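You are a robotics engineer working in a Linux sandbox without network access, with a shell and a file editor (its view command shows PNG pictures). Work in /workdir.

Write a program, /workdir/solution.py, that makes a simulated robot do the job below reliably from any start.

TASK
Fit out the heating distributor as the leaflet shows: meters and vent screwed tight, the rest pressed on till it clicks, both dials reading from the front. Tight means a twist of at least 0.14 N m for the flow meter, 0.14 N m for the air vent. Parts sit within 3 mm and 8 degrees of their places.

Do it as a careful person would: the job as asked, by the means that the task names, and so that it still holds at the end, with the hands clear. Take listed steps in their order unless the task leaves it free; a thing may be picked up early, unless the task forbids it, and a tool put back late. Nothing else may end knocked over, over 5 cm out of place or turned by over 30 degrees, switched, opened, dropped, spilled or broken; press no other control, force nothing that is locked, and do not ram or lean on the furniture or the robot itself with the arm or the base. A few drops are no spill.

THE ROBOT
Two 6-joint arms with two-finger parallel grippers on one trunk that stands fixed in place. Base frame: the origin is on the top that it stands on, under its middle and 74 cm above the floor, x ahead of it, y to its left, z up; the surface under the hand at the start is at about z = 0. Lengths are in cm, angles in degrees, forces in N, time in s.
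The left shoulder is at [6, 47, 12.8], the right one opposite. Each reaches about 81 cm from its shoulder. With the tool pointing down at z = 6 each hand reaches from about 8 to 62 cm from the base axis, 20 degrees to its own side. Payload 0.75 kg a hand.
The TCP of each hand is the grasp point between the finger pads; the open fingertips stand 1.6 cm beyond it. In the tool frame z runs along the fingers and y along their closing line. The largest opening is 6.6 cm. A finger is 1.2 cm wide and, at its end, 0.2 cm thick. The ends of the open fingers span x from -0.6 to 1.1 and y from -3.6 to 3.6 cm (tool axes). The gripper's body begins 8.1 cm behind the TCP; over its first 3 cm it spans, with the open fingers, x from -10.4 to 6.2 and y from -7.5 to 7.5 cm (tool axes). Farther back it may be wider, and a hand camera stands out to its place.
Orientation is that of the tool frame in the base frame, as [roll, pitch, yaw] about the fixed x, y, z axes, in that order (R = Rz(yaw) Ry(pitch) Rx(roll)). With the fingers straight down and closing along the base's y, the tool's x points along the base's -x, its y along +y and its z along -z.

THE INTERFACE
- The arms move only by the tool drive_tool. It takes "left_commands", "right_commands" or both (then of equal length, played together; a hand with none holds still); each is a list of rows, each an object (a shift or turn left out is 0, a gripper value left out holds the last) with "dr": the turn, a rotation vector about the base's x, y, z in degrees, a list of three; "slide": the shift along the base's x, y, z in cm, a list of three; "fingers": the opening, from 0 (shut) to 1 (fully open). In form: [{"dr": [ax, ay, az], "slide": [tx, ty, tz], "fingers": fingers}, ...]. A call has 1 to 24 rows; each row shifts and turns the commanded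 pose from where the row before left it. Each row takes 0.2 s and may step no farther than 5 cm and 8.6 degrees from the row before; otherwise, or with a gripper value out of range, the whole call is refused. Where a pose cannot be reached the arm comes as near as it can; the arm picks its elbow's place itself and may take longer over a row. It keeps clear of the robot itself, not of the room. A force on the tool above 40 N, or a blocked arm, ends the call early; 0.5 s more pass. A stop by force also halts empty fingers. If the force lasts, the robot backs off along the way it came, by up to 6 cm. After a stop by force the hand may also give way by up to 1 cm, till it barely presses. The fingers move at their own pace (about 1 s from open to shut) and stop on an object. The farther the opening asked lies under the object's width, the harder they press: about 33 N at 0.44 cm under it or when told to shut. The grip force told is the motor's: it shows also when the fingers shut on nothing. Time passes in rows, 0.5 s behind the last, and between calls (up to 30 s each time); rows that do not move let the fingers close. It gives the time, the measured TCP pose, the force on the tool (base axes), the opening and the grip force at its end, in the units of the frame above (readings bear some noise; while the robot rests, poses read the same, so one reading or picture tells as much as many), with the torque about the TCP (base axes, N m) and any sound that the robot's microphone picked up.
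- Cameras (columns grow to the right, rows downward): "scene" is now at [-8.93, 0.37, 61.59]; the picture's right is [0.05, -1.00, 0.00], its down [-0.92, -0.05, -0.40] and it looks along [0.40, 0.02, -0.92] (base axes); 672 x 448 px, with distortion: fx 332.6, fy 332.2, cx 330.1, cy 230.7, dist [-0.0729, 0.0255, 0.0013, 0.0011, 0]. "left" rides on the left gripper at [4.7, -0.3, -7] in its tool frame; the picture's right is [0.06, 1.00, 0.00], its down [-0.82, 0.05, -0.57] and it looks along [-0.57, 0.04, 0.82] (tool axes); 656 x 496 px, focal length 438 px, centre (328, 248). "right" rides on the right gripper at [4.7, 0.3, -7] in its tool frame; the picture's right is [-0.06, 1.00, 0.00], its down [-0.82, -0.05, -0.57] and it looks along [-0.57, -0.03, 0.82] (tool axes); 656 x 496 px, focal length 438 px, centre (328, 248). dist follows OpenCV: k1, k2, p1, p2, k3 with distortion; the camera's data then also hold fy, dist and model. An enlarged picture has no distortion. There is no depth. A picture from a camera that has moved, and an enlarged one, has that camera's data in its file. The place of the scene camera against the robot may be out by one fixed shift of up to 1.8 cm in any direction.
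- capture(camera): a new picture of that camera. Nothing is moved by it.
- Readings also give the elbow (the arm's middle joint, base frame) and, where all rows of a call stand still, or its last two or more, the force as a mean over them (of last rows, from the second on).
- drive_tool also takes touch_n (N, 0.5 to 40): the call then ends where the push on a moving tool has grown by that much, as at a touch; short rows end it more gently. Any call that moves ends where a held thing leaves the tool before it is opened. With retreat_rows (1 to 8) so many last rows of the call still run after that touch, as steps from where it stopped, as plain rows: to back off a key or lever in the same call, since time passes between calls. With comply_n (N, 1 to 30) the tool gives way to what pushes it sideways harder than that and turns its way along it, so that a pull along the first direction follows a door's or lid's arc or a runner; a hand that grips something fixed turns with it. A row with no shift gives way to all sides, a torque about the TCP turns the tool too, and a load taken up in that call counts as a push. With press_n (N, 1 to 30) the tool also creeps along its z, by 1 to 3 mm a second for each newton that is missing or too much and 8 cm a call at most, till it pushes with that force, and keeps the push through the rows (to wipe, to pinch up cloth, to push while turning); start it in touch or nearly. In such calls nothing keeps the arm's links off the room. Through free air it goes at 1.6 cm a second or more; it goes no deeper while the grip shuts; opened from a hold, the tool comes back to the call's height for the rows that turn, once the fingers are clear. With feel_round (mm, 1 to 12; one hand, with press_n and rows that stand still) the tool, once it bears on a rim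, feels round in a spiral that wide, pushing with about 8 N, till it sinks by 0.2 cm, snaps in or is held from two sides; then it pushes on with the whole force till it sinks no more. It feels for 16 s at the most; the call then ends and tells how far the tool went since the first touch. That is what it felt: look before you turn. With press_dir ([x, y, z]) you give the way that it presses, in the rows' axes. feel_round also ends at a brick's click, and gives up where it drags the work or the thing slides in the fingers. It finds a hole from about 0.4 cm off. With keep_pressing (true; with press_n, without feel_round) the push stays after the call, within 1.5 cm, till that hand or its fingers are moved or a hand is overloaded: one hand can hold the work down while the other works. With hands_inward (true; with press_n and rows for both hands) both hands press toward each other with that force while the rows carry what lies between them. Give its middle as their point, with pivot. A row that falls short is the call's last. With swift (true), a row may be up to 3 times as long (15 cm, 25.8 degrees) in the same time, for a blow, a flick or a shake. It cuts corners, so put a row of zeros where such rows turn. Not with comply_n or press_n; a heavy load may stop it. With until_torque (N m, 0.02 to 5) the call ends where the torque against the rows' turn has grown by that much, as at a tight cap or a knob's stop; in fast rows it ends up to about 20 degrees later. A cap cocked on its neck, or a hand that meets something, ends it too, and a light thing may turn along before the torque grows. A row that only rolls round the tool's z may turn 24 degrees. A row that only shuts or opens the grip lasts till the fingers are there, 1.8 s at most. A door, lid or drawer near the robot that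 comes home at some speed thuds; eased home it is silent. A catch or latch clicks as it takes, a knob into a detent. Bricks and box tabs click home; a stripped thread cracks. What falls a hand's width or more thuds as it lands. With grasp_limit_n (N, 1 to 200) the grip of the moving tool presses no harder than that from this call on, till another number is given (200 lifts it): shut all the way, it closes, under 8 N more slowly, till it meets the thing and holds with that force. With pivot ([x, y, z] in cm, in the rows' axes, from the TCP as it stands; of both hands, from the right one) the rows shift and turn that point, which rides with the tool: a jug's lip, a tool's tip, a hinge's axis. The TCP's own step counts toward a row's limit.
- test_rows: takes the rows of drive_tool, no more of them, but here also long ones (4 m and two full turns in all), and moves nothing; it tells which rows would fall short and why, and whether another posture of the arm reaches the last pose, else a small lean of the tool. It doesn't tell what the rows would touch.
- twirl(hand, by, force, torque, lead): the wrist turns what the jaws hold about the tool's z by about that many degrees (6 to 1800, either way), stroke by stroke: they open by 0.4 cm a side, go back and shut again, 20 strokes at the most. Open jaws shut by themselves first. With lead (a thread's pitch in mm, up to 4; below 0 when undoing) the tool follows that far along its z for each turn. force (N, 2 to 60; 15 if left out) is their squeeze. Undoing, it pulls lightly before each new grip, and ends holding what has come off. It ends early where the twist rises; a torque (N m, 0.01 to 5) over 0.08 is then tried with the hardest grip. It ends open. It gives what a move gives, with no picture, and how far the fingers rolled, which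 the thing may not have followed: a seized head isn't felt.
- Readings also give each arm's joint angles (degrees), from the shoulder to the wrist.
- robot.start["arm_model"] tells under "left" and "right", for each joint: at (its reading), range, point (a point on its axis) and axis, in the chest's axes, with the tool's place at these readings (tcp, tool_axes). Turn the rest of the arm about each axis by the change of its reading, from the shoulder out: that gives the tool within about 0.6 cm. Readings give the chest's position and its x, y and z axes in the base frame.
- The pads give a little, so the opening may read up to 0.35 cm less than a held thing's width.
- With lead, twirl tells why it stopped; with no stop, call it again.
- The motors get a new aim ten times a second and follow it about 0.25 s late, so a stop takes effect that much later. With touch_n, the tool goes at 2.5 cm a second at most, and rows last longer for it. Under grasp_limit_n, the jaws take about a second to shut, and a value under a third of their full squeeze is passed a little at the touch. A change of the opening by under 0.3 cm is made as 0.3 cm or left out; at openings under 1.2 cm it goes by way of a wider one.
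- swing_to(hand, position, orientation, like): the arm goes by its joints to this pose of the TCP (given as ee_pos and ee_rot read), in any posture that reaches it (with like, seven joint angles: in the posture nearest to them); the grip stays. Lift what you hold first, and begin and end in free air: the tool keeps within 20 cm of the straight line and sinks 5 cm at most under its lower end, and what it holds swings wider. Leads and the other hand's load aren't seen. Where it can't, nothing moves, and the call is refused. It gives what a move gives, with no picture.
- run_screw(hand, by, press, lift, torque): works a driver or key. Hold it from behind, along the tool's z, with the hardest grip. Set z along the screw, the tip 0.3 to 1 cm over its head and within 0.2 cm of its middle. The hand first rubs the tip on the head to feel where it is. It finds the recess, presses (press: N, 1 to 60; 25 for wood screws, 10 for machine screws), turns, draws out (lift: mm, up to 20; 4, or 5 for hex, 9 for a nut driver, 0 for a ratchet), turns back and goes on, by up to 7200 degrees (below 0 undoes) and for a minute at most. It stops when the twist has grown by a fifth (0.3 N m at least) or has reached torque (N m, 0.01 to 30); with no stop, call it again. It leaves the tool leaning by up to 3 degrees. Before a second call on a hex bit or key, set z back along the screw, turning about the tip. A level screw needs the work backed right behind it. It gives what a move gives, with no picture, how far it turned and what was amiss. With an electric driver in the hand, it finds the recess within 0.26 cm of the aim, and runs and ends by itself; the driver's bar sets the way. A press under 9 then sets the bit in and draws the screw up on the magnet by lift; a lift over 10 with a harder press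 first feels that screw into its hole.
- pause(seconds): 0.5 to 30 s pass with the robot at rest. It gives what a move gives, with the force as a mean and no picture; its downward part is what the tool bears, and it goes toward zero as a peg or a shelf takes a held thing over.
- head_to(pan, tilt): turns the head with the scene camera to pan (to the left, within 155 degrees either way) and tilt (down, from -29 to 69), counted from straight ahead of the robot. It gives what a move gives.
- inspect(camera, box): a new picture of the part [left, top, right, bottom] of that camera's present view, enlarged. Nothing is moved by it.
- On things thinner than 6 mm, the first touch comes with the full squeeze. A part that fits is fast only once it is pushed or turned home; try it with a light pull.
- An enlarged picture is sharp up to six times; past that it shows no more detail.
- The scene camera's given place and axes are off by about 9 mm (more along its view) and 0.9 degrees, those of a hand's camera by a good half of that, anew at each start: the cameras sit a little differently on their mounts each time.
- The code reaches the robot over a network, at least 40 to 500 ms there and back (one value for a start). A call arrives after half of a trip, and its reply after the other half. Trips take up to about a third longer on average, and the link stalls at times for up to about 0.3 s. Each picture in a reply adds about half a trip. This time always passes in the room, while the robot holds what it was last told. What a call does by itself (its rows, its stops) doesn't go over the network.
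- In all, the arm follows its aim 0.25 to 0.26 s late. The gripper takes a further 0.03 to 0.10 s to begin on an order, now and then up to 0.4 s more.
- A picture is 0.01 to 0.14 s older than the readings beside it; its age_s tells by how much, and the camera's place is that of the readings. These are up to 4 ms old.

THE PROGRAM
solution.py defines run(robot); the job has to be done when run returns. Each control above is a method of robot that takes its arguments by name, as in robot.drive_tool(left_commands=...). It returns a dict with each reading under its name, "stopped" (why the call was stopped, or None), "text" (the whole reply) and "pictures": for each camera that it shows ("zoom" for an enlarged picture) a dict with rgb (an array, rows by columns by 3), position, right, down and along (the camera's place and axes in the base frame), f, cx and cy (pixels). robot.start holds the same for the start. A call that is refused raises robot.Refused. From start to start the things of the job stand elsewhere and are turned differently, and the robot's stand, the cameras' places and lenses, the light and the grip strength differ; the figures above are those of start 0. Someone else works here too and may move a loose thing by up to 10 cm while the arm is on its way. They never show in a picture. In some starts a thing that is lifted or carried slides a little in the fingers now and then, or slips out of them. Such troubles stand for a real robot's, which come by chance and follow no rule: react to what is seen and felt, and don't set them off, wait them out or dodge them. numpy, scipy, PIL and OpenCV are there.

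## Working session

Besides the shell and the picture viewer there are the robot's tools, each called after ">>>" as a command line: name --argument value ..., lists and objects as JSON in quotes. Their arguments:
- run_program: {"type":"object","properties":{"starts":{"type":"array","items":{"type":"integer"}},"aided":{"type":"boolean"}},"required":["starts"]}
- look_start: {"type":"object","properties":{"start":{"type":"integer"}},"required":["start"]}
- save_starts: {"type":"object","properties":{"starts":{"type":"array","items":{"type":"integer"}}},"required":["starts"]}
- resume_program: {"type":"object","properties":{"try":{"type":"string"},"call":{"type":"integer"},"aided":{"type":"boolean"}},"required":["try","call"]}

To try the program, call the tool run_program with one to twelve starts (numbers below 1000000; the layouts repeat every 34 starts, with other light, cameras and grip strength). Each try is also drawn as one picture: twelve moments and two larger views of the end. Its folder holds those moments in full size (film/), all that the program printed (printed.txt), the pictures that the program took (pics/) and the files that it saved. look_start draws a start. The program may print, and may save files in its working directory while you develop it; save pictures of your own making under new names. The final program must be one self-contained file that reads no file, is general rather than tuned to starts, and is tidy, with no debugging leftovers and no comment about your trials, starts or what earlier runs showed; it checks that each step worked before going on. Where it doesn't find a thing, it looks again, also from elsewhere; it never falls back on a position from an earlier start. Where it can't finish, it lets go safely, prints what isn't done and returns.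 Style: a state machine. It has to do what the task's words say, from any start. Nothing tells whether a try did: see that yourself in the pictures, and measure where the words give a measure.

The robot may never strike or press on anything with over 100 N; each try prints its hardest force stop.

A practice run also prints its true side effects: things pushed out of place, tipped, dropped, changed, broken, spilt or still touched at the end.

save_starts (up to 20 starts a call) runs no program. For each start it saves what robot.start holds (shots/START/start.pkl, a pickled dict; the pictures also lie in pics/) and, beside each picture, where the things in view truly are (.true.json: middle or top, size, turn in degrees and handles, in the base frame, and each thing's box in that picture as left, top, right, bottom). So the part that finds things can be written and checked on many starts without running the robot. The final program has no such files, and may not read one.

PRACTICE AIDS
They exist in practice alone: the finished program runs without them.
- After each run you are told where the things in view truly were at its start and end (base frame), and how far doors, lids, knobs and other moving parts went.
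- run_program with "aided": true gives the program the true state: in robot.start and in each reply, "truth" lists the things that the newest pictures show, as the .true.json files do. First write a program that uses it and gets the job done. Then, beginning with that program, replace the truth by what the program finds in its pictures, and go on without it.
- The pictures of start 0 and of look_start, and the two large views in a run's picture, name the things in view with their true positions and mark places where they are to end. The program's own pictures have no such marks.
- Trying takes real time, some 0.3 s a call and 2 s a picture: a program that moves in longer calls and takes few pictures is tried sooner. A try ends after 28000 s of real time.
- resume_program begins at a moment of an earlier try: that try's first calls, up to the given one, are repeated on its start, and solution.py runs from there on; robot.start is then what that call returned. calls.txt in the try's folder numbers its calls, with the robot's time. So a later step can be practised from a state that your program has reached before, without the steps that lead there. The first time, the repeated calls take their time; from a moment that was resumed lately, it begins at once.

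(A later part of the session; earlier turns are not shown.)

```bash
cd /workdir && cat src/a_geometry.py src/b_models.py
```

```text
import itertools
from collections import namedtuple
from dataclasses import dataclass, field

import cv2
import numpy as np
from scipy.spatial import ConvexHull
from scipy.spatial.transform import Rotation

cv2.setNumThreads(1)

# ------------------------------------------------------------------ geometry
# Lengths are in cm and angles in degrees. A pose is a 4 x 4 matrix; a twist is a shift
# and a turn (a rotation vector) about the pose's own origin.

X, Y, Z = np.eye(3)


def length(v):
    return np.linalg.norm(v, axis=-1)


def unit(v):
    v = np.asarray(v, float)
    return v / np.maximum(length(v), 1e-12)[..., None]


def angle(a, b):
    return np.degrees(np.arccos(np.clip(np.sum(unit(a) * unit(b), -1), -1, 1)))


def bearing(v):
    return np.degrees(np.arctan2(v[..., 1], v[..., 0]))


def wrap(degrees):
    return (degrees + 180) % 360 - 180


def turn(vector):
    return cv2.Rodrigues(np.radians(np.asarray(vector, float)))[0]


def turn_of(matrix):
    return Rotation.from_matrix(matrix).as_rotvec(degrees=True)


def turn_between(a, b):
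    """The shortest turn that takes direction a to direction b."""
    axis = np.cross(a, b)
    if length(axis) < 1e-9:
        axis = np.cross(a, X if abs(a[0]) < 0.9 else Y)
    return turn(unit(axis) * angle(a, b))


def about(axis, degrees):
    """Poses turned about axis 0, 1 or 2, for one angle or an array of them."""
    a = np.radians(degrees)
    i, j = (axis + 1) % 3, (axis + 2) % 3
    result = np.zeros(np.shape(a) + (4, 4))
    result[..., 3, 3] = result[..., axis, axis] = 1
    result[..., i, i] = result[..., j, j] = np.cos(a)
    result[..., j, i] = np.sin(a)
    result[..., i, j] = -result[..., j, i]
    return result


def pose(position=(0, 0, 0), axes=np.eye(3)):
    result = np.eye(4)
    result[:3, :3], result[:3, 3] = axes, position
    return result


def along_axis(position, axis):
    return pose(position, turn_between(Z, unit(axis)))


def inverse(frame):
    return pose(-frame[:3, :3].T @ frame[:3, 3], frame[:3, :3].T)


def place(frame, points):
    return np.asarray(points, float) @ frame[:3, :3].T + frame[:3, 3]


def shifted(frame, shift):
    result = frame.copy()
    result[..., :3, 3] += shift
    return result


def nudged(frame, twist):
    return pose(frame[:3, 3] + twist[:3], turn(twist[3:]) @ frame[:3, :3])


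def twist_to(frame, goal):
    return np.r_[goal[:3, 3] - frame[:3, 3], turn_of(goal[:3, :3] @ frame[:3, :3].T)]


def certainty(spread, axes=np.eye(3)):
    """The information matrix of a twist with these standard deviations along the axes."""
    both = np.kron(np.eye(2), axes)
    return both @ np.diag(1 / np.square(spread)) @ both.T


def line(a, b, spacing):
    return np.linspace(a, b, max(2, int(np.ceil(length(np.subtract(a, b)) / spacing)) + 1))


# -------------------------------------------------------------------- solids

class Lathe:
    """A solid of turned pieces, each (origin, axis, profile).

    A profile lists (radius, height, paint) corners; the paint is that of the band to the
    next corner. Pieces that are only round by approximation come under `rough`: they
    hide and block, but give no edges.
    """

    def __init__(self, pieces, rough=(), spacing=0.2):
        bands, paints, points, tangents, limbs = [], [], [], [], []
        for index, (origin, axis, profile) in enumerate([*pieces, *rough]):
            frame, sharp = along_axis(origin, axis), index < len(pieces)
            for (r0, h0, paint), (r1, h1, _) in zip(profile, profile[1:]):
                bands.append([*origin, *frame[:3, 2], r0, h0, r1, h1 + 1e-3 * (h0 == h1)])
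                paints.append(paint)
                limbs.append(round(abs(h1 - h0) / spacing) * sharp)
            for radius, height in dict.fromkeys(c[:2] for c in profile if c[0] > 0 and sharp):
                spokes = about(2, np.linspace(0, 360, 6 + int(6 * radius / spacing), endpoint=False))
                points.append(place(frame, spokes[:, :3, 0] * radius + Z * height))
                tangents.append(spokes[:, :3, 1] @ frame[:3, :3].T)
        self.bands, self.paints = np.array(bands), np.array(paints)
        self.rim_points, self.rim_tangents = np.vstack(points), np.vstack(tangents)
        self.limb_band = np.repeat(np.arange(len(bands)), limbs)
        self.limb_share = np.concatenate([(np.arange(n) + 0.5) / max(n, 1) for n in limbs])
        self.walls = self.bands[np.abs(self.bands[:, 9] - self.bands[:, 7]) > 0.01]
        ends = np.vstack([self.bands[:, :3] + self.bands[:, 3:6] * self.bands[:, [k]] for k in (7, 9)])
        self.middle = (ends.min(0) + ends.max(0)) / 2
        self.size = np.hypot(length(ends - self.middle), np.r_[self.bands[:, 6], self.bands[:, 8]]).max()

    def edges(self, eye):
        """Points and directions of the rims and of the outlines as seen from the eye."""
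        band = self.bands[self.limb_band]
        origin, axis, (r0, h0, r1, h1) = band[:, :3], band[:, 3:6], band[:, 6:].T
        height = np.sum((eye - origin) * axis, 1)
        out = eye - origin - height[:, None] * axis
        slope, rise = (r1 - r0) / (h1 - h0), self.limb_share * (h1 - h0)
        cos = (r0 + slope * (height - h0)) / np.maximum(length(out), 1e-6)
        sin, keep = np.sqrt(1 - np.minimum(cos ** 2, 1)), np.abs(cos) < 0.99
        points, tangents = [self.rim_points], [self.rim_tangents]
        for side in (1, -1):
            spoke = cos[:, None] * unit(out) + side * sin[:, None] * np.cross(axis, unit(out))
            centre = origin + axis * (h0 + rise)[:, None]
            points.append((centre + spoke * (r0 + slope * rise)[:, None])[keep])
            tangents.append(unit(axis + spoke * slope[:, None])[keep])
        return np.vstack(points), np.vstack(tangents)

    def meet(self, eye, rays):
        """How far each unit ray from the eye goes till it meets each band."""
        origin, axis, (r0, h0, r1, h1) = self.bands[:, :3], self.bands[:, 3:6], self.bands[:, 6:].T
        offset, slope = eye - origin, (r1 - r0) / (h1 - h0)
        height = np.sum(offset * axis, 1)
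        radius = r0 + slope * (height - h0)
        climb = rays @ axis.T
        a = 1 - climb ** 2 * (1 + slope ** 2)
        b = rays @ offset.T - climb * (height + slope * radius)
        square = b * b - a * (np.sum(offset ** 2, 1) - height ** 2 - radius ** 2)
        ray, band = np.nonzero((square > 0) & (a != 0))
        a, b, root = a[ray, band], b[ray, band], np.sqrt(square[ray, band])
        found = np.full(len(ray), np.inf)
        for t in ((-b - root) / a, (-b + root) / a):
            share = (height[band] + t * climb[ray, band] - h0[band]) / (h1 - h0)[band]
            found = np.where((share >= 0) & (share <= 1) & (t > 0) & (t < found), t, found)
        result = np.full(climb.shape, np.inf)
        result[ray, band] = found
        return result

    def depth(self, eye, rays):
        return self.meet(eye, rays).min(1)

    def distance(self, points):
        """How far points are from the solid, with its holes counted as filled."""
        origin, axis, (r0, h0, r1, h1) = self.walls[:, :3], self.walls[:, 3:6], self.walls[:, 6:].T
        height = points @ axis.T - np.sum(origin * axis, 1)
        square = np.sum(points ** 2, 1)[:, None] - 2 * points @ origin.T + np.sum(origin ** 2, 1)
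        out = np.sqrt(np.maximum(square - height ** 2, 0)) - np.maximum(r0, r1)
        over = np.abs(height - (h0 + h1) / 2) - np.abs(h1 - h0) / 2
        outside = np.hypot(np.maximum(out, 0), np.maximum(over, 0))
        return (outside + np.minimum(np.maximum(out, over), 0)).min(1)


class Block:
    """A convex solid, given by its corners."""

    def __init__(self, corners):
        self.corners = np.array(corners, float)
        self.planes = np.unique(ConvexHull(self.corners).equations.round(6), axis=0)
        self.middle = (self.corners.min(0) + self.corners.max(0)) / 2
        self.size = length(self.corners - self.middle).max()

    def depth(self, eye, rays):
        closing = rays @ self.planes[:, :3].T
        t = -(self.planes[:, :3] @ eye + self.planes[:, 3]) / np.where(closing == 0, 1e-12, closing)
        enter, leave = np.where(closing < 0, t, 0).max(1), np.where(closing >= 0, t, np.inf).min(1)
        return np.where(enter < leave, enter, np.inf)

    def distance(self, points):
        return (points @ self.planes[:, :3].T + self.planes[:, 3]).max(1)


def box(xs, ys, zs):
    return Block(list(itertools.product(xs, ys, zs)))


class Wire:
    """Straight edges, each given by its two ends, and the blocks that hide some of them."""

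    def __init__(self, segments, spacing, blocks=()):
        runs = [line(a, b, spacing) for a, b in segments]
        self.points = np.vstack(runs)
        self.tangents = np.vstack([np.tile(unit(run[-1] - run[0]), (len(run), 1)) for run in runs])
        self.blocks = blocks
        self.middle = self.points.mean(0)
        self.size = length(self.points - self.middle).max()

    def edges(self, eye):
        return self.points, self.tangents

    def depth(self, eye, rays):
        return np.min([np.full(len(rays), np.inf), *(block.depth(eye, rays) for block in self.blocks)], 0)


def framework(blocks, spacing):
    """Boxes as one solid with edges."""
    return Wire([(a, b) for block in blocks for a, b in itertools.combinations(block.corners, 2)
                 if np.sum(a != b) == 1], spacing, blocks)


Body = namedtuple("Body", "solid pose")


def first_hit(bodies, eye, rays):
    """How far each unit ray from the eye goes till it meets one of the bodies."""
    nearest = np.full(len(rays), np.inf)
    for solid, frame in bodies:
        middle = place(frame, solid.middle) - eye
        near = np.flatnonzero(middle @ middle - np.maximum(rays @ middle, 0) ** 2 < solid.size ** 2)
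        if len(near):
            depth = solid.depth(place(inverse(frame), eye), rays[near] @ frame[:3, :3])
            nearest[near] = np.minimum(nearest[near], depth)
    return nearest


def gaps(bodies, points, limit=2.5):
    """Each point's distance from the nearest body, up to a limit."""
    flat = points.reshape(-1, 3)
    result = np.full(len(flat), limit)
    low, high = flat.min(0), flat.max(0)
    for solid, frame in bodies:
        middle, reach = place(frame, solid.middle), solid.size + limit
        if length(middle - np.clip(middle, low, high)) < reach:
            near = np.flatnonzero(np.sum((flat - middle) ** 2, 1) < reach ** 2)
            if len(near):
                result[near] = np.minimum(result[near], solid.distance(place(inverse(frame), flat[near])))
    return result.reshape(points.shape[:-1])


# -------------------------------------------------------------------- models

FULL_OPENING, FINGERTIP, PAD_MIDDLE = 6.6, 1.55, 0.3
FINGER_CORNERS = np.array([(-0.1, 0, 1.55), (0.8, 0, 1.55), (-0.1, 0.15, 1.55), (0.8, 0.15, 1.55),
                           (-2.2, 0.45, -4.7), (-2.2, 0.9, -4.7), (1.9, 0.45, -4.7), (1.9, 3.6, -4.7)])
KNUCKLE_CORNERS = np.array([(2.15, 0.4, -4.1), (2.15, 3.5, -4.1), (2.75, 0.45, -4.6), (2.75, 4.0, -4.6),
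                            (2.75, 0.45, -8.1), (2.75, 4.2, -8.1), (1.2, 0.45, -8.1), (1.2, 4.2, -8.1),
                            (1.2, 0.4, -4.1), (1.2, 3.5, -4.1)])
FINGER_BLOCKS = {side: [Block(corners * [1, side, 1]) for corners in (FINGER_CORNERS, KNUCKLE_CORNERS)]
                 for side in (1, -1)}
OPEN_FINGER_EDGES = Wire([(np.multiply(a, [1, side, 1]), np.multiply(b, [1, side, 1]))
                          for side in (1, -1) for a, b in [((0.77, 3.263, 1.538), (-0.07, 3.263, 1.538)),
                                                           ((-0.128, 3.27, 1.447), (-1.51, 3.596, -3.0)),
                                                           ((0.972, 3.237, 1.428), (1.896, 5.059, -3.0))]], 0.06)


def finger_bodies(tool, opening):
    return [Body(block, tool @ pose(Y * side * opening / 2)) for side in (1, -1) for block in FINGER_BLOCKS[side]]


# The distributor's frame: x along the bars away from the dials, y toward the red bar, z from the table.
BAR_Y, BAR_Z, PORT_TOP, VALVE_SHOULDER, SOCKET_TOP = 3.6, 5.8, 9.08, 8.08, 9.8
CIRCUIT_X, VENT_X, SOCKET_X = (-7.1, -1.6, 3.9, 9.4), 14.8, -12.8


def painted(paint, *corners):
    return [(radius, height, paint) for radius, height in corners]


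def drum(paint, radius, low, high):
    return painted(paint, (0, low), (radius, low), (radius, high), (0, high))


def distributor_solid():
    pieces, rough = [], []
    for y, colour in ((BAR_Y, "red"), (-BAR_Y, "blue")):
        bar = (0, y, BAR_Z)
        pieces.append((bar, X, [(1.7, -14.48, "brass"), (1.7, -11.48, colour), (1.7, -10.8, "brass"),
                                (1.7, 16.33, "brass"), (0, 16.33, "brass")]))
        pieces += [(bar, X, drum("grey", 1.87, x - 0.68, x + 0.68)) for x in (-9.79, 12.1)]
        pieces.append(((SOCKET_X, y, 0), Z, painted(colour, (1.1, BAR_Z), (1.1, SOCKET_TOP), (0.58, SOCKET_TOP),
                                                    (0.43, SOCKET_TOP - 0.12), (0, SOCKET_TOP - 0.12))))
        rough.append((bar, X, drum("grey", 2.1, -16.4, -14.55)))
    port = painted("brass", (1.59, BAR_Z), (1.59, PORT_TOP), (0.84, PORT_TOP), (0.69, PORT_TOP - 0.15),
                   (0, PORT_TOP - 0.15))
    valve = painted("brass", (1.48, BAR_Z), (1.48, VALVE_SHOULDER), (1.0, VALVE_SHOULDER), (1.0, 9.12),
                    (0.85, 9.28), (0, 9.28))
    pieces += [((x, BAR_Y, 0), Z, port) for x in (*CIRCUIT_X, VENT_X)]
    pieces += [((x, -BAR_Y, 0), Z, valve) for x in CIRCUIT_X]
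    return Lathe(pieces, rough, spacing=0.25)


DISTRIBUTOR = distributor_solid()

# The bench is the board with its rails and racks and the leaflet behind it. Its frame lies
# on the table under the board's middle, with x toward the leaflet.
BOARD_TOP, BOARD_HALF = 1.2, np.array([14.8, 43.05])
RACK_X, RAIL_Y, RAIL_TOP = 9.47, 42.68, 1.9
BENCH = framework([box((-14.8, 14.8), (-43.05, 43.05), (0, BOARD_TOP)),
                   box((-14.8, 14.8), (42.3, 43.05), (BOARD_TOP, RAIL_TOP)),
                   box((-14.8, 14.8), (-43.05, -42.3), (BOARD_TOP, RAIL_TOP)),
                   box((7.78, 11.16), (19.73, 40.55), (BOARD_TOP, 2.65)),
                   box((7.78, 11.16), (-39.53, -21.0), (BOARD_TOP, 3.48))], 0.5)
LEAFLET = Block([(x, y, z) for y in (-21.1, 21.1) for x, z in ((21.0, 0), (35.0, 26.5), (42.0, 0))])


class Kind:
    """A kind of part. Its frame has z along its axis and the origin at its lower end when fitted."""

    def __init__(self, name, profile, band, seats, entry):
        self.name = name
        self.solid = Lathe([((0, 0, 0), Z, profile)], spacing=0.12)
        self.radius, self.height = np.array([corner[:2] for corner in profile]).max(0)
        self.band = band                    # the heights between which the fingers may hold it
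        self.seats = np.array(seats)        # its origin when home, in the distributor's frame
        self.entry = entry                  # how far over home it first meets its seat


def dial_kind(colour, y):
    profile = (painted("grey", (0, 0), (0.4, 0)) + painted(colour, (0.4, 2.0), (2.0, 2.0), (2.0, 3.25))
               + painted("white", (1.72, 3.38), (0, 3.38)))
    return Kind(colour + " dial", profile, (2.0, 3.25), [(SOCKET_X, y, SOCKET_TOP - 2.0)], 2.0)


STEM = painted("brass", (0, 0), (0.46, 0), (0.61, 0.15))
METER = Kind("flow meter",
             STEM + painted("black", (0.61, 1.22), (1.17, 1.22), (1.17, 3.27), (1.02, 3.43))
             + painted("clear", (0.69, 3.43), (0.69, 6.6), (0.5, 6.8), (0, 6.8)),
             (1.22, 3.27), [(x, BAR_Y, PORT_TOP - 1.22) for x in CIRCUIT_X], 1.22)
VENT = Kind("air vent",
            STEM + painted("brass", (0.61, 1.22), (1.38, 1.22), (1.38, 5.0), (1.18, 5.2))
            + painted("black", (0.5, 5.2), (0.5, 5.9), (0, 5.9)),
            (1.22, 5.0), [(VENT_X, BAR_Y, PORT_TOP - 1.22)], 1.22)
COLLAR = Kind("lock collar",
              painted("red", (1.25, 0), (1.7, 0), (1.7, 1.23), (1.35, 1.27), (1.25, 1.16), (1.25, 0)),
              (0, 1.25), [(x, BAR_Y, PORT_TOP) for x in CIRCUIT_X], 2.2)
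RING = Kind("adaptor ring",
            painted("grey", (1.04, 0), (1.61, 0), (1.61, 0.88), (1.49, 1.01), (1.16, 1.01), (1.04, 0.88), (1.04, 0)),
            (0, 0.9), [(x, -BAR_Y, VALVE_SHOULDER) for x in CIRCUIT_X], 1.2)
ACTUATOR = Kind("actuator head",
                painted("white", (0, 1.5), (1.65, 1.5), (1.65, 0), (2.0, 0), (2.0, 4.5), (1.7, 4.8))
                + painted("blue", (0.9, 4.8), (0.9, 5.03), (0, 5.03)),
                (0, 4.5), [(x, -BAR_Y, VALVE_SHOULDER) for x in CIRCUIT_X], 1.0)
RED_DIAL, BLUE_DIAL = dial_kind("red", BAR_Y), dial_kind("blue", -BAR_Y)
KINDS = (METER, VENT, COLLAR, RING, ACTUATOR, RED_DIAL, BLUE_DIAL)
```

```bash
cd /workdir && cat src/c_vision.py src/d_kinematics.py src/e_arm.py
```

```text
# -------------------------------------------------------------- edge fitting

Fit = namedtuple("Fit", "pose support count information")


def redrawn(picture, focal, centre, size):
    """A picture as a lens without distortion would have taken it."""
    lens = np.array([[picture["f"], 0, picture["cx"] - 0.5],
                     [0, picture.get("fy", picture["f"]), picture["cy"] - 0.5], [0, 0, 1]])
    ideal = np.array([[focal, 0, centre[0]], [0, focal, centre[1]], [0, 0, 1]])
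    maps = cv2.initUndistortRectifyMap(lens, np.array(picture.get("dist", [0] * 5), float), None, ideal,
                                       tuple(size), cv2.CV_32FC1)
    return cv2.remap(picture["rgb"], *maps, cv2.INTER_CUBIC)


def mosaic(whole, tiles, zoom=2.7):
    """One sharp picture from a plain one and enlargements of it, matched in exposure."""
    focal = whole["f"] * zoom
    corners = np.array([(np.array(corner) - (tile["cx"], tile["cy"])) * focal / tile["f"]
                        for tile in tiles for corner in ((0, 0), tile["rgb"].shape[1::-1])])
    centre, size = -corners.min(0), np.ptp(corners, axis=0).astype(int)
    rough = redrawn(whole, focal, centre, size)
    sharp = rough.copy()
    for tile in tiles:
        part = redrawn(tile, focal, centre, size)
        inside = cv2.erode(part.any(2).astype(np.uint8), np.ones((5, 5))) > 0
        a, b = rough[inside][::7].astype(float), part[inside][::7].astype(float)
        fair = (np.minimum(a, b).min(1) > 20) & (np.maximum(a, b).max(1) < 250)
        sharp[inside] = np.minimum(part[inside] * np.median(a[fair] / b[fair], 0), 255)
    return {"rgb": sharp, "f": focal, "cx": centre[0] + 0.5, "cy": centre[1] + 0.5}


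class View:
    """A picture and the true pose of its camera."""

    def __init__(self, picture, camera, source=None):
        self.rgb, self.camera = picture["rgb"], camera
        self.source = source    # the camera's name and what the robot told of its place
        self.riders = []        # bodies that block the view, in the camera's frame
        self.focal = picture["f"]
        self.centre = np.array([picture["cx"], picture["cy"]], float) - 0.5
        if np.any(picture.get("dist", 0)):
            self.rgb = redrawn(picture, self.focal, self.centre, self.rgb.shape[1::-1])
        self.size = np.array(self.rgb.shape[1::-1])
        self.tone = cv2.GaussianBlur(np.log(self.rgb.astype(np.float32) + 25), (0, 0), 0.7)

    @property
    def eye(self):
        return self.camera[:3, 3]

    @property
    def blockers(self):
        return [Body(solid, self.camera @ frame) for solid, frame in self.riders]

    def pixels(self, points):
        local = place(inverse(self.camera), points)
        return local[..., :2] / np.maximum(local[..., 2:], 1e-3) * self.focal + self.centre

    def rays(self, pixels):
        flat = (np.asarray(pixels, float) - self.centre) / self.focal
        return unit(np.concatenate([flat, np.ones_like(flat[..., :1])], -1)) @ self.camera[:3, :3].T

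    def at_height(self, pixels, height):
        rays = self.rays(pixels)
        return self.eye + rays * ((height - self.eye[2]) / np.minimum(rays[..., 2], -1e-3))[..., None]

    def scale(self, point):
        """Pixels per cm at a point."""
        return self.focal / max((point - self.eye) @ self.camera[:3, 2], 1.0)

    def shows(self, points, others=(), border=4):
        pixels, span = self.pixels(points), length(points - self.eye)
        seen = np.all((pixels > border) & (pixels < self.size - 1 - border), 1)
        rays = unit(points[seen] - self.eye)
        seen[seen] = first_hit([*self.blockers, *others], self.eye, rays) > span[seen] - 0.25
        return seen

    def open_edges(self, solid, frame, others):
        """The edge samples of a solid that nothing hides, in the solid's own frame."""
        eye = place(inverse(frame), self.eye)
        points, tangents = solid.edges(eye)
        seen = self.shows(place(frame, points), others)
        points, tangents = points[seen], tangents[seen]
        seen = solid.depth(eye, unit(points - eye)) > length(points - eye) - 0.25
        return points[seen], tangents[seen]

    def outline(self, frame, points, tangents):
        """Pixels and normals of edge samples, and how a twist moves them along the normals."""
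        world = place(frame, points)
        pixels = self.pixels(world)
        run = unit(self.pixels(place(frame, points + 1e-3 * tangents)) - pixels)
        normals = np.c_[-run[:, 1], run[:, 0]]
        depth = (world - self.eye) @ self.camera[:3, 2]
        slope = np.c_[normals * self.focal, -np.sum(normals * (pixels - self.centre), 1)]
        slope = slope @ self.camera[:3, :3].T / depth[:, None]
        return pixels, normals, np.c_[slope, np.radians(np.cross(world - frame[:3, 3], slope))]

    def steps_across(self, pixels, normals, reach):
        """Offsets and weights of the colour steps along each normal."""
        offsets = np.arange(-reach - 2, reach + 3)
        side, strip = np.c_[normals[:, 1], -normals[:, 0]], 0
        for k in (-1.5, 0, 1.5):
            grid = (pixels + k * side)[:, None] + offsets[None, :, None] * normals[:, None]
            strip = strip + cv2.remap(self.tone, grid.astype(np.float32), None, cv2.INTER_LINEAR,
                                      borderMode=cv2.BORDER_REPLICATE)
        step = length(strip[:, 2:] - strip[:, :-2]) / 6
        a, b, c = step[:, :-2], step[:, 1:-1], step[:, 2:]
        peak = (b >= a) & (b > c)
        fine = np.where(peak, 0.5 * (a - c) / np.minimum(a - 2 * b + c, -1e-9), 0)
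        return offsets[2:-2] + fine, np.where(peak, b ** 2 / (b ** 2 + 0.05 ** 2), 0)

    def refine(self, solid, expected, prior, others=(), start=None, widths=(3, 2, 1.4, 1, 1)):
        """Draws the solid's edges onto the picture's, held to the expected pose by the prior."""
        frame = expected if start is None else start
        for stage, width in enumerate(widths):
            if stage in (0, len(widths) - 2):
                points, tangents = self.open_edges(solid, frame, others)
                if len(points) < 15:
                    return Fit(frame, 0.0, 0, np.zeros((6, 6)))
            pixels, normals, motion = self.outline(frame, points, tangents)
            offsets, weights = self.steps_across(pixels, normals, int(2.5 * width + 2))
            astray, twist = twist_to(expected, frame), np.zeros(6)
            for _ in range(5):
                pull = weights * np.exp(-0.5 * ((offsets - (motion @ twist)[:, None]) / width) ** 2)
                total = pull.sum(1)
                weighted = motion.T * (total / (total + 0.3) / (6 * width ** 2))
                information = weighted @ motion
                aims = np.sum(pull * offsets, 1) / (total + 1e-9)
                twist = np.linalg.solve(information + prior, weighted @ aims - prior @ astray)
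            frame = nudged(frame, twist)
        return Fit(frame, np.minimum(total, 1).mean(), len(points), information)

    def guesses(self, solid, frame, others, reach, spins=(0,), zooms=(1,)):
        """Poses near this one whose edges best match the picture's edge directions."""
        points, tangents = self.open_edges(solid, frame, others)
        if len(points) < 15:
            return []
        small = cv2.pyrDown(self.tone)
        gx, gy = cv2.Sobel(small, -1, 1, 0) / 8, cv2.Sobel(small, -1, 0, 1) / 8
        grain = np.dstack([np.sum(gx * gx - gy * gy, 2), np.sum(2 * gx * gy, 2)])
        grain = cv2.GaussianBlur(grain / (length(grain)[..., None] + 0.06 ** 2), (0, 0), 1.0)
        reach, rim = int(reach / 2) + 1, 30
        grain = np.pad(grain.astype(np.float32), [(reach + rim,) * 2] * 2 + [(0, 0)])
        middle = place(frame, points).mean(0)
        ray, found = middle - self.eye, []
        for spin, zoom in itertools.product(spins, zooms):
            trial = pose(self.eye + ray * zoom, turn(unit(ray) * spin)) @ shifted(frame, -middle)
            pixels, normals, _ = self.outline(trial, points, tangents)
            cells = np.clip(np.round(pixels / 2).astype(int) + rim, 0, self.size // 2 + 2 * rim - 1)
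            low, high = cells.min(0), cells.max(0) + 1
            stamp = np.zeros((*(high - low)[::-1], 2), np.float32)
            np.add.at(stamp, tuple((cells - low).T[::-1]),
                      np.c_[normals[:, 0] ** 2 - normals[:, 1] ** 2, 2 * normals[:, 0] * normals[:, 1]])
            window = grain[low[1]:high[1] + 2 * reach, low[0]:high[0] + 2 * reach]
            _, best, _, where = cv2.minMaxLoc(cv2.matchTemplate(window, stamp, cv2.TM_CCORR))
            aim = self.rays(self.pixels(middle) + 2.0 * (np.array(where) - reach))
            found.append((best, pose(self.eye, turn_between(unit(ray), aim)) @ shifted(trial, -self.eye)))
        return [guess for _, guess in sorted(found, key=lambda pair: -pair[0])[:3]]

    def locate(self, solid, expected, prior, others=()):
        """Fits a solid, searching as widely as the prior leaves open."""
        points, tangents = self.open_edges(solid, expected, others)
        if len(points) < 15:
            return Fit(expected, 0.0, 0, np.zeros((6, 6)))
        motion, spread = self.outline(expected, points, tangents)[2], np.linalg.inv(prior)
        reach = 3 * np.sqrt(np.percentile(np.sum(motion @ spread * motion, 1), 80))
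        starts = [expected] if reach < 40 else []
        if reach > 6:
            wide = reach > 40
            starts += self.guesses(solid, expected, others, min(reach, 120),
                                   (-6, -4, -2, 0, 2, 4, 6) if wide else (0,), (0.96, 1, 1.04) if wide else (1,))
        fits = [self.refine(solid, expected, prior, others, start) for start in starts]
        return max(fits, key=lambda fit: fit.support * min(1, fit.count / len(points)))


# ---------------------------------------------------------------- kinematics
# Joints: waist, shoulder, elbow, forearm roll, wrist pitch, wrist roll.

HANDS = ("left", "right")
SHOULDER = {"left": np.array([6, 47, 12.8]), "right": np.array([6, -47, 12.8])}
UPPER_ARM, FOREARM, HAND_LENGTH, UPPER_ARM_BEND = 30.585, 30.0, 19.97, 11.227
JOINT_LOW = np.array([-170, -98, 22, -165, 8, -168])
JOINT_HIGH = np.array([170, 66, 172, 165, 121, 168])
POINTING_DOWN = about(1, 180)


def links(hand, joints):
    """The poses of elbow, wrist and tool, for one set of joint angles or many."""
    q = np.moveaxis(np.asarray(joints, float), -1, 0)
    elbow = pose(SHOULDER[hand]) @ about(2, q[0]) @ about(1, q[1] + UPPER_ARM_BEND) @ pose(Z * UPPER_ARM)
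    wrist = elbow @ about(1, q[2] - 90 - UPPER_ARM_BEND) @ pose(X * FOREARM) @ about(0, q[3])
    return elbow, wrist, wrist @ about(1, q[4] + 90) @ about(2, q[5]) @ pose(Z * HAND_LENGTH)


def tool_at(hand, joints):
    return links(hand, joints)[2]


def joints_for(hand, tool):
    """The elbow-up joint angles for tool poses; out of reach, the elbow comes out straight."""
    wrist = tool[..., :3, 3] - HAND_LENGTH * tool[..., :3, 2] - SHOULDER[hand]
    span = length(wrist)
    rise = np.arccos(np.clip((UPPER_ARM ** 2 + span ** 2 - FOREARM ** 2) / (2 * UPPER_ARM * span), -1, 1))
    fold = np.arccos(np.clip((span ** 2 - UPPER_ARM ** 2 - FOREARM ** 2) / (2 * UPPER_ARM * FOREARM), -1, 1))
    waist = bearing(wrist)
    shoulder = angle(wrist, Z) - np.degrees(rise) - UPPER_ARM_BEND
    elbow = np.degrees(fold) + UPPER_ARM_BEND
    rest = np.swapaxes(about(2, waist) @ about(1, shoulder + elbow), -1, -2) @ tool
    roll = np.degrees(np.arctan2(rest[..., 1, 2], rest[..., 0, 2]))
    pitch = np.degrees(np.arccos(np.clip(rest[..., 2, 2], -1, 1)))
    spin = np.degrees(np.arctan2(rest[..., 2, 1], -rest[..., 2, 0]))
    return np.stack([waist, shoulder, elbow, roll, pitch, spin], -1)


def joint_margin(joints):
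    return np.minimum(joints - JOINT_LOW, JOINT_HIGH - joints).min(-1)


def jacobian(hand, joints):
    """The tool's twist per degree of each joint."""
    tools = tool_at(hand, joints + np.vstack([np.zeros(6), np.eye(6) * 0.01]))
    return np.array([twist_to(tools[0], tool) for tool in tools[1:]]).T / 0.01


def read_pose(reply, hand):
    axes = Rotation.from_euler("xyz", reply[hand + "_ee_rot"], degrees=True).as_matrix()
    return pose(reply[hand + "_ee_pos"], axes)


def camera_pose(picture):
    u, _, vt = np.linalg.svd(np.array([picture["right"], picture["down"], picture["along"]]).T)
    return pose(picture["position"], u @ vt)


# --------------------------------------------------------------- calibration

class Calibration:
    """A Kalman filter over what is unknown at a start, fed by pictures of known shapes.

    Its state holds each arm's joint offsets and camera mount error, the scene camera's
    error, and the x, y and yaw of the distributor and of the bench.
    """

    OFFSETS = {"left": slice(0, 6), "right": slice(6, 12)}
    MOUNT = {"left": slice(12, 18), "right": slice(18, 24), "scene": slice(24, 30)}
    SITE = {DISTRIBUTOR: slice(30, 33), BENCH: slice(33, 36)}
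    NOISE = {DISTRIBUTOR: np.diag(np.square([0.02, 0.02, 0.03, 0.07, 0.07, 0.07])),
             BENCH: np.diag(np.square([0.1, 0.1, 0.15, 0.3, 0.3, 0.2]))}

    def __init__(self, start):
        joints, mount = [0.6, 0.6, 0.8, 2.0, 2.0, 2.5], [0.4] * 6
        self.state = np.zeros(36)
        self.spread = np.diag(np.square(joints * 2 + mount * 2 + [1.2] * 3 + [0.7] * 3 + [2.0] * 6))
        self.nominal = {hand: inverse(read_pose(start, hand)) @ camera_pose(start["pictures"][hand])
                        for hand in HANDS}

    def offsets(self, hand):
        return self.state[self.OFFSETS[hand]]

    def mount(self, hand, state=None):
        return nudged(self.nominal[hand], (self.state if state is None else state)[self.MOUNT[hand]])

    def camera(self, name, told, state=None):
        """A camera's true pose from its arm's read joints or, for the scene camera, its told pose."""
        state = self.state if state is None else state
        if name == "scene":
            return told @ nudged(np.eye(4), state[self.MOUNT[name]])
        return tool_at(name, told + state[self.OFFSETS[name]]) @ self.mount(name, state)

    def site(self, solid, state=None):
        x, y, yaw = (self.state if state is None else state)[self.SITE[solid]]
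        return pose((x, y, 0)) @ about(2, yaw)

    def set_site(self, solid, frame, doubt):
        index = self.SITE[solid]
        self.state[index] = *frame[:2, 3], bearing(frame[:3, 0])
        self.spread[index] = self.spread[:, index] = 0
        self.loosen(solid, doubt)

    def loosen(self, solid, doubt):
        """Allows for a solid having shifted by about this much."""
        self.spread[self.SITE[solid], self.SITE[solid]] += np.diag(np.square([doubt, doubt, 2 * doubt]))

    def slopes(self, predict, state):
        base = predict(state)
        turns = np.array([predict(state + step) for step in np.eye(len(state)) * 1e-4])
        spin = Rotation.from_matrix(turns[:, :3, :3] @ base[:3, :3].T).as_rotvec(degrees=True)
        return base, np.c_[turns[:, :3, 3] - base[:3, 3], spin].T / 1e-4

    def observe(self, view, solid, predict, noise, others=(), least=0.5):
        """Fits a solid whose apparent pose depends on the state, and learns from the fit."""
        expected, slopes = self.slopes(predict, self.state)
        fit = view.locate(solid, expected, np.linalg.inv(slopes @ self.spread @ slopes.T + noise), others)
        if fit.support < least or fit.count < 100:
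            return None
        noise = noise + np.linalg.inv(fit.information + 1e-3 * np.eye(6))
        state = self.state
        for _ in range(3):
            surprise = twist_to(expected, fit.pose) + slopes @ (state - self.state)
            weight = np.linalg.inv(slopes @ self.spread @ slopes.T + noise)
            gain = self.spread @ slopes.T @ weight
            state, shrink = self.state + gain @ surprise, gain @ slopes
            if np.abs(gain @ surprise).max() < 0.2:
                break
            expected, slopes = self.slopes(predict, state)
        if surprise @ weight @ surprise > 40:
            return None
        self.state, self.spread = state, self.spread - shrink @ self.spread
        self.spread = (self.spread + self.spread.T) / 2
        return fit

    def see(self, view, solid, others=()):
        """Learns from the distributor or the bench in a view, and updates the view's camera."""
        camera = view.camera
        near = view.at_height(view.centre, PORT_TOP) - self.site(solid)[:3, 3]
        lever = np.eye(6)
        lever[:3, 3:] = np.radians(np.cross(np.eye(3), near))
        fit = self.observe(view, solid,
                           lambda state: camera @ inverse(self.camera(*view.source, state)) @ self.site(solid, state),
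                           lever @ self.NOISE[solid] @ lever.T, others)
        if fit and solid is DISTRIBUTOR and view.source[0] != "scene":
            view.camera = self.site(solid) @ inverse(fit.pose) @ camera
        else:
            view.camera = self.camera(*view.source)
        return fit

    def view(self, picture, name, told, opening=None):
        view = View(picture, self.camera(name, told), (name, told))
        if name != "scene":
            view.riders = finger_bodies(inverse(self.mount(name)), opening)
        return view

    def see_fingers(self, picture, hand):
        """Learns the camera's place on the hand from the edges of the open fingers."""
        view = View(picture, self.mount(hand))
        noise = np.diag(np.square([0.02, 0.02, 0.04, 0.2, 0.2, 0.2]))
        return self.observe(view, OPEN_FINGER_EDGES, lambda state: view.camera @ inverse(self.mount(hand, state)),
                            noise, least=0.4)


# ------------------------------------------------------------------- the arm

STIFFNESS = np.radians([43, 265, 227, 10.4, 37, 10.4]) * 100    # N cm per degree of each joint
ROW_SHIFT, ROW_TURN, CALL_ROWS = 4.0, 8.3, 24


class Arm:
    """Moves one arm in true joint angles, allowing for its offsets, sag and friction."""

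    def __init__(self, robot, hand, calibration):
        self.robot, self.hand, self.calibration = robot, hand, calibration
        self.note(robot.start)
        self.command = tool_at(hand, self.read + self.lag(self.read, np.zeros(6)))

    def note(self, reply):
        self.reply = reply
        self.read = joints_for(self.hand, read_pose(reply, self.hand))
        self.opening = reply[self.hand + "_width"]

    @property
    def joints(self):
        return self.read + self.calibration.offsets(self.hand)

    @property
    def tool(self):
        return tool_at(self.hand, self.joints)

    def lag(self, joints, ways):
        """By how much the command leads each joint when that last moved this way (-1 to 1)."""
        elbow, wrist, tool = (frame[:3, 3] for frame in links(self.hand, joints))
        out = about(2, joints[0])[:3, 0]
        masses = ((0.8, SHOULDER[self.hand] * 0.3 + elbow * 0.7), (0.75, (elbow + wrist) / 2),
                  (0.7, wrist * 0.55 + tool * 0.45))
        load = sum(0.0981 * mass * (centre - SHOULDER[self.hand]) @ out for mass, centre in masses)
        middle = np.array([0, -0.19 * load, -0.43, 0, 0, 0])
        return middle + ways * np.array([0.13, 0.56 + 0.1 * load, 0.43, 0.17, 0.23, 0.16])

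    def drive(self, commands, opening=None, **options):
        """Leads the command through these poses; tells whether it got to the last one."""
        rows, last = [], self.command
        for goal in commands:
            twist = twist_to(last, goal)
            count = int(max(length(twist[:3]) / ROW_SHIFT, length(twist[3:]) / ROW_TURN)) + 1
            rows += [twist / count] * count
            last = goal
        for first in range(0, len(rows), CALL_ROWS):
            batch = [{"slide": row[:3].tolist(), "dr": row[3:].tolist()} for row in rows[first:first + CALL_ROWS]]
            if opening is not None:
                batch[0]["fingers"] = float(np.clip(opening / FULL_OPENING, 0, 1))
            self.note(self.robot.drive_tool(**{self.hand + "_commands": batch}, **options))
            if self.reply["stopped"]:
                self.resume()
                return False
        self.command = last
        return True

    def resume(self):
        """After a stop the robot carries on from where the arm stands."""
        self.command = tool_at(self.hand, self.read + self.lag(self.read, np.zeros(6)))

    def follow(self, path, opening=None, pace=1.0, **options):
        """Runs through true joint angles, straight from one to the next in joint space."""
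        path = np.vstack([self.joints, path]) - self.calibration.offsets(self.hand)
        commands, ways = [], np.zeros(6)
        for a, b in zip(path, path[1:]):
            ways = np.clip((b - a) / 0.08, -1, 1)
            trail = tool_at(self.hand, np.linspace(a, b, 5))
            twists = np.array([twist_to(p, q) for p, q in zip(trail, trail[1:])])
            count = max(length(twists[:, :3]).sum() / ROW_SHIFT, length(twists[:, 3:]).sum() / ROW_TURN) / pace
            stops = np.linspace(a, b, int(1.1 * count) + 2)[1:]
            commands += [tool_at(self.hand, stop + self.lag(stop, ways)) for stop in stops]
        arrived = self.drive(commands, opening, **options)
        if arrived:
            moved = np.abs(path[-1] - path[-2]) > 0.5
            believed = joints_for(self.hand, self.command)
            self.command = tool_at(self.hand, believed + 0.6 * moved * (self.read - path[-1]))
        return arrived

    def settle(self, goal, tolerance=0.08, tries=5):
        """Brings the tool to a true pose within a tolerance, a degree counting as a millimetre."""
        for _ in range(tries):
            twist = twist_to(self.tool, goal)
            if length(twist[:3]) < tolerance and length(twist[3:]) < 10 * tolerance:
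                return True
            self.follow([joints_for(self.hand, goal)])
        return False

    def grip(self, opening, **options):
        row = {"fingers": float(np.clip(opening / FULL_OPENING, 0, 1))}
        self.note(self.robot.drive_tool(**{self.hand + "_commands": [row]}, **options))

    def look(self, box=None):
        reply = self.robot.capture(camera=self.hand) if box is None else self.robot.inspect(camera=self.hand, box=box)
        picture = next(iter(reply["pictures"].values()))
        return View(picture, self.calibration.camera(self.hand, self.read), finger_bodies(self.tool, self.opening))
```

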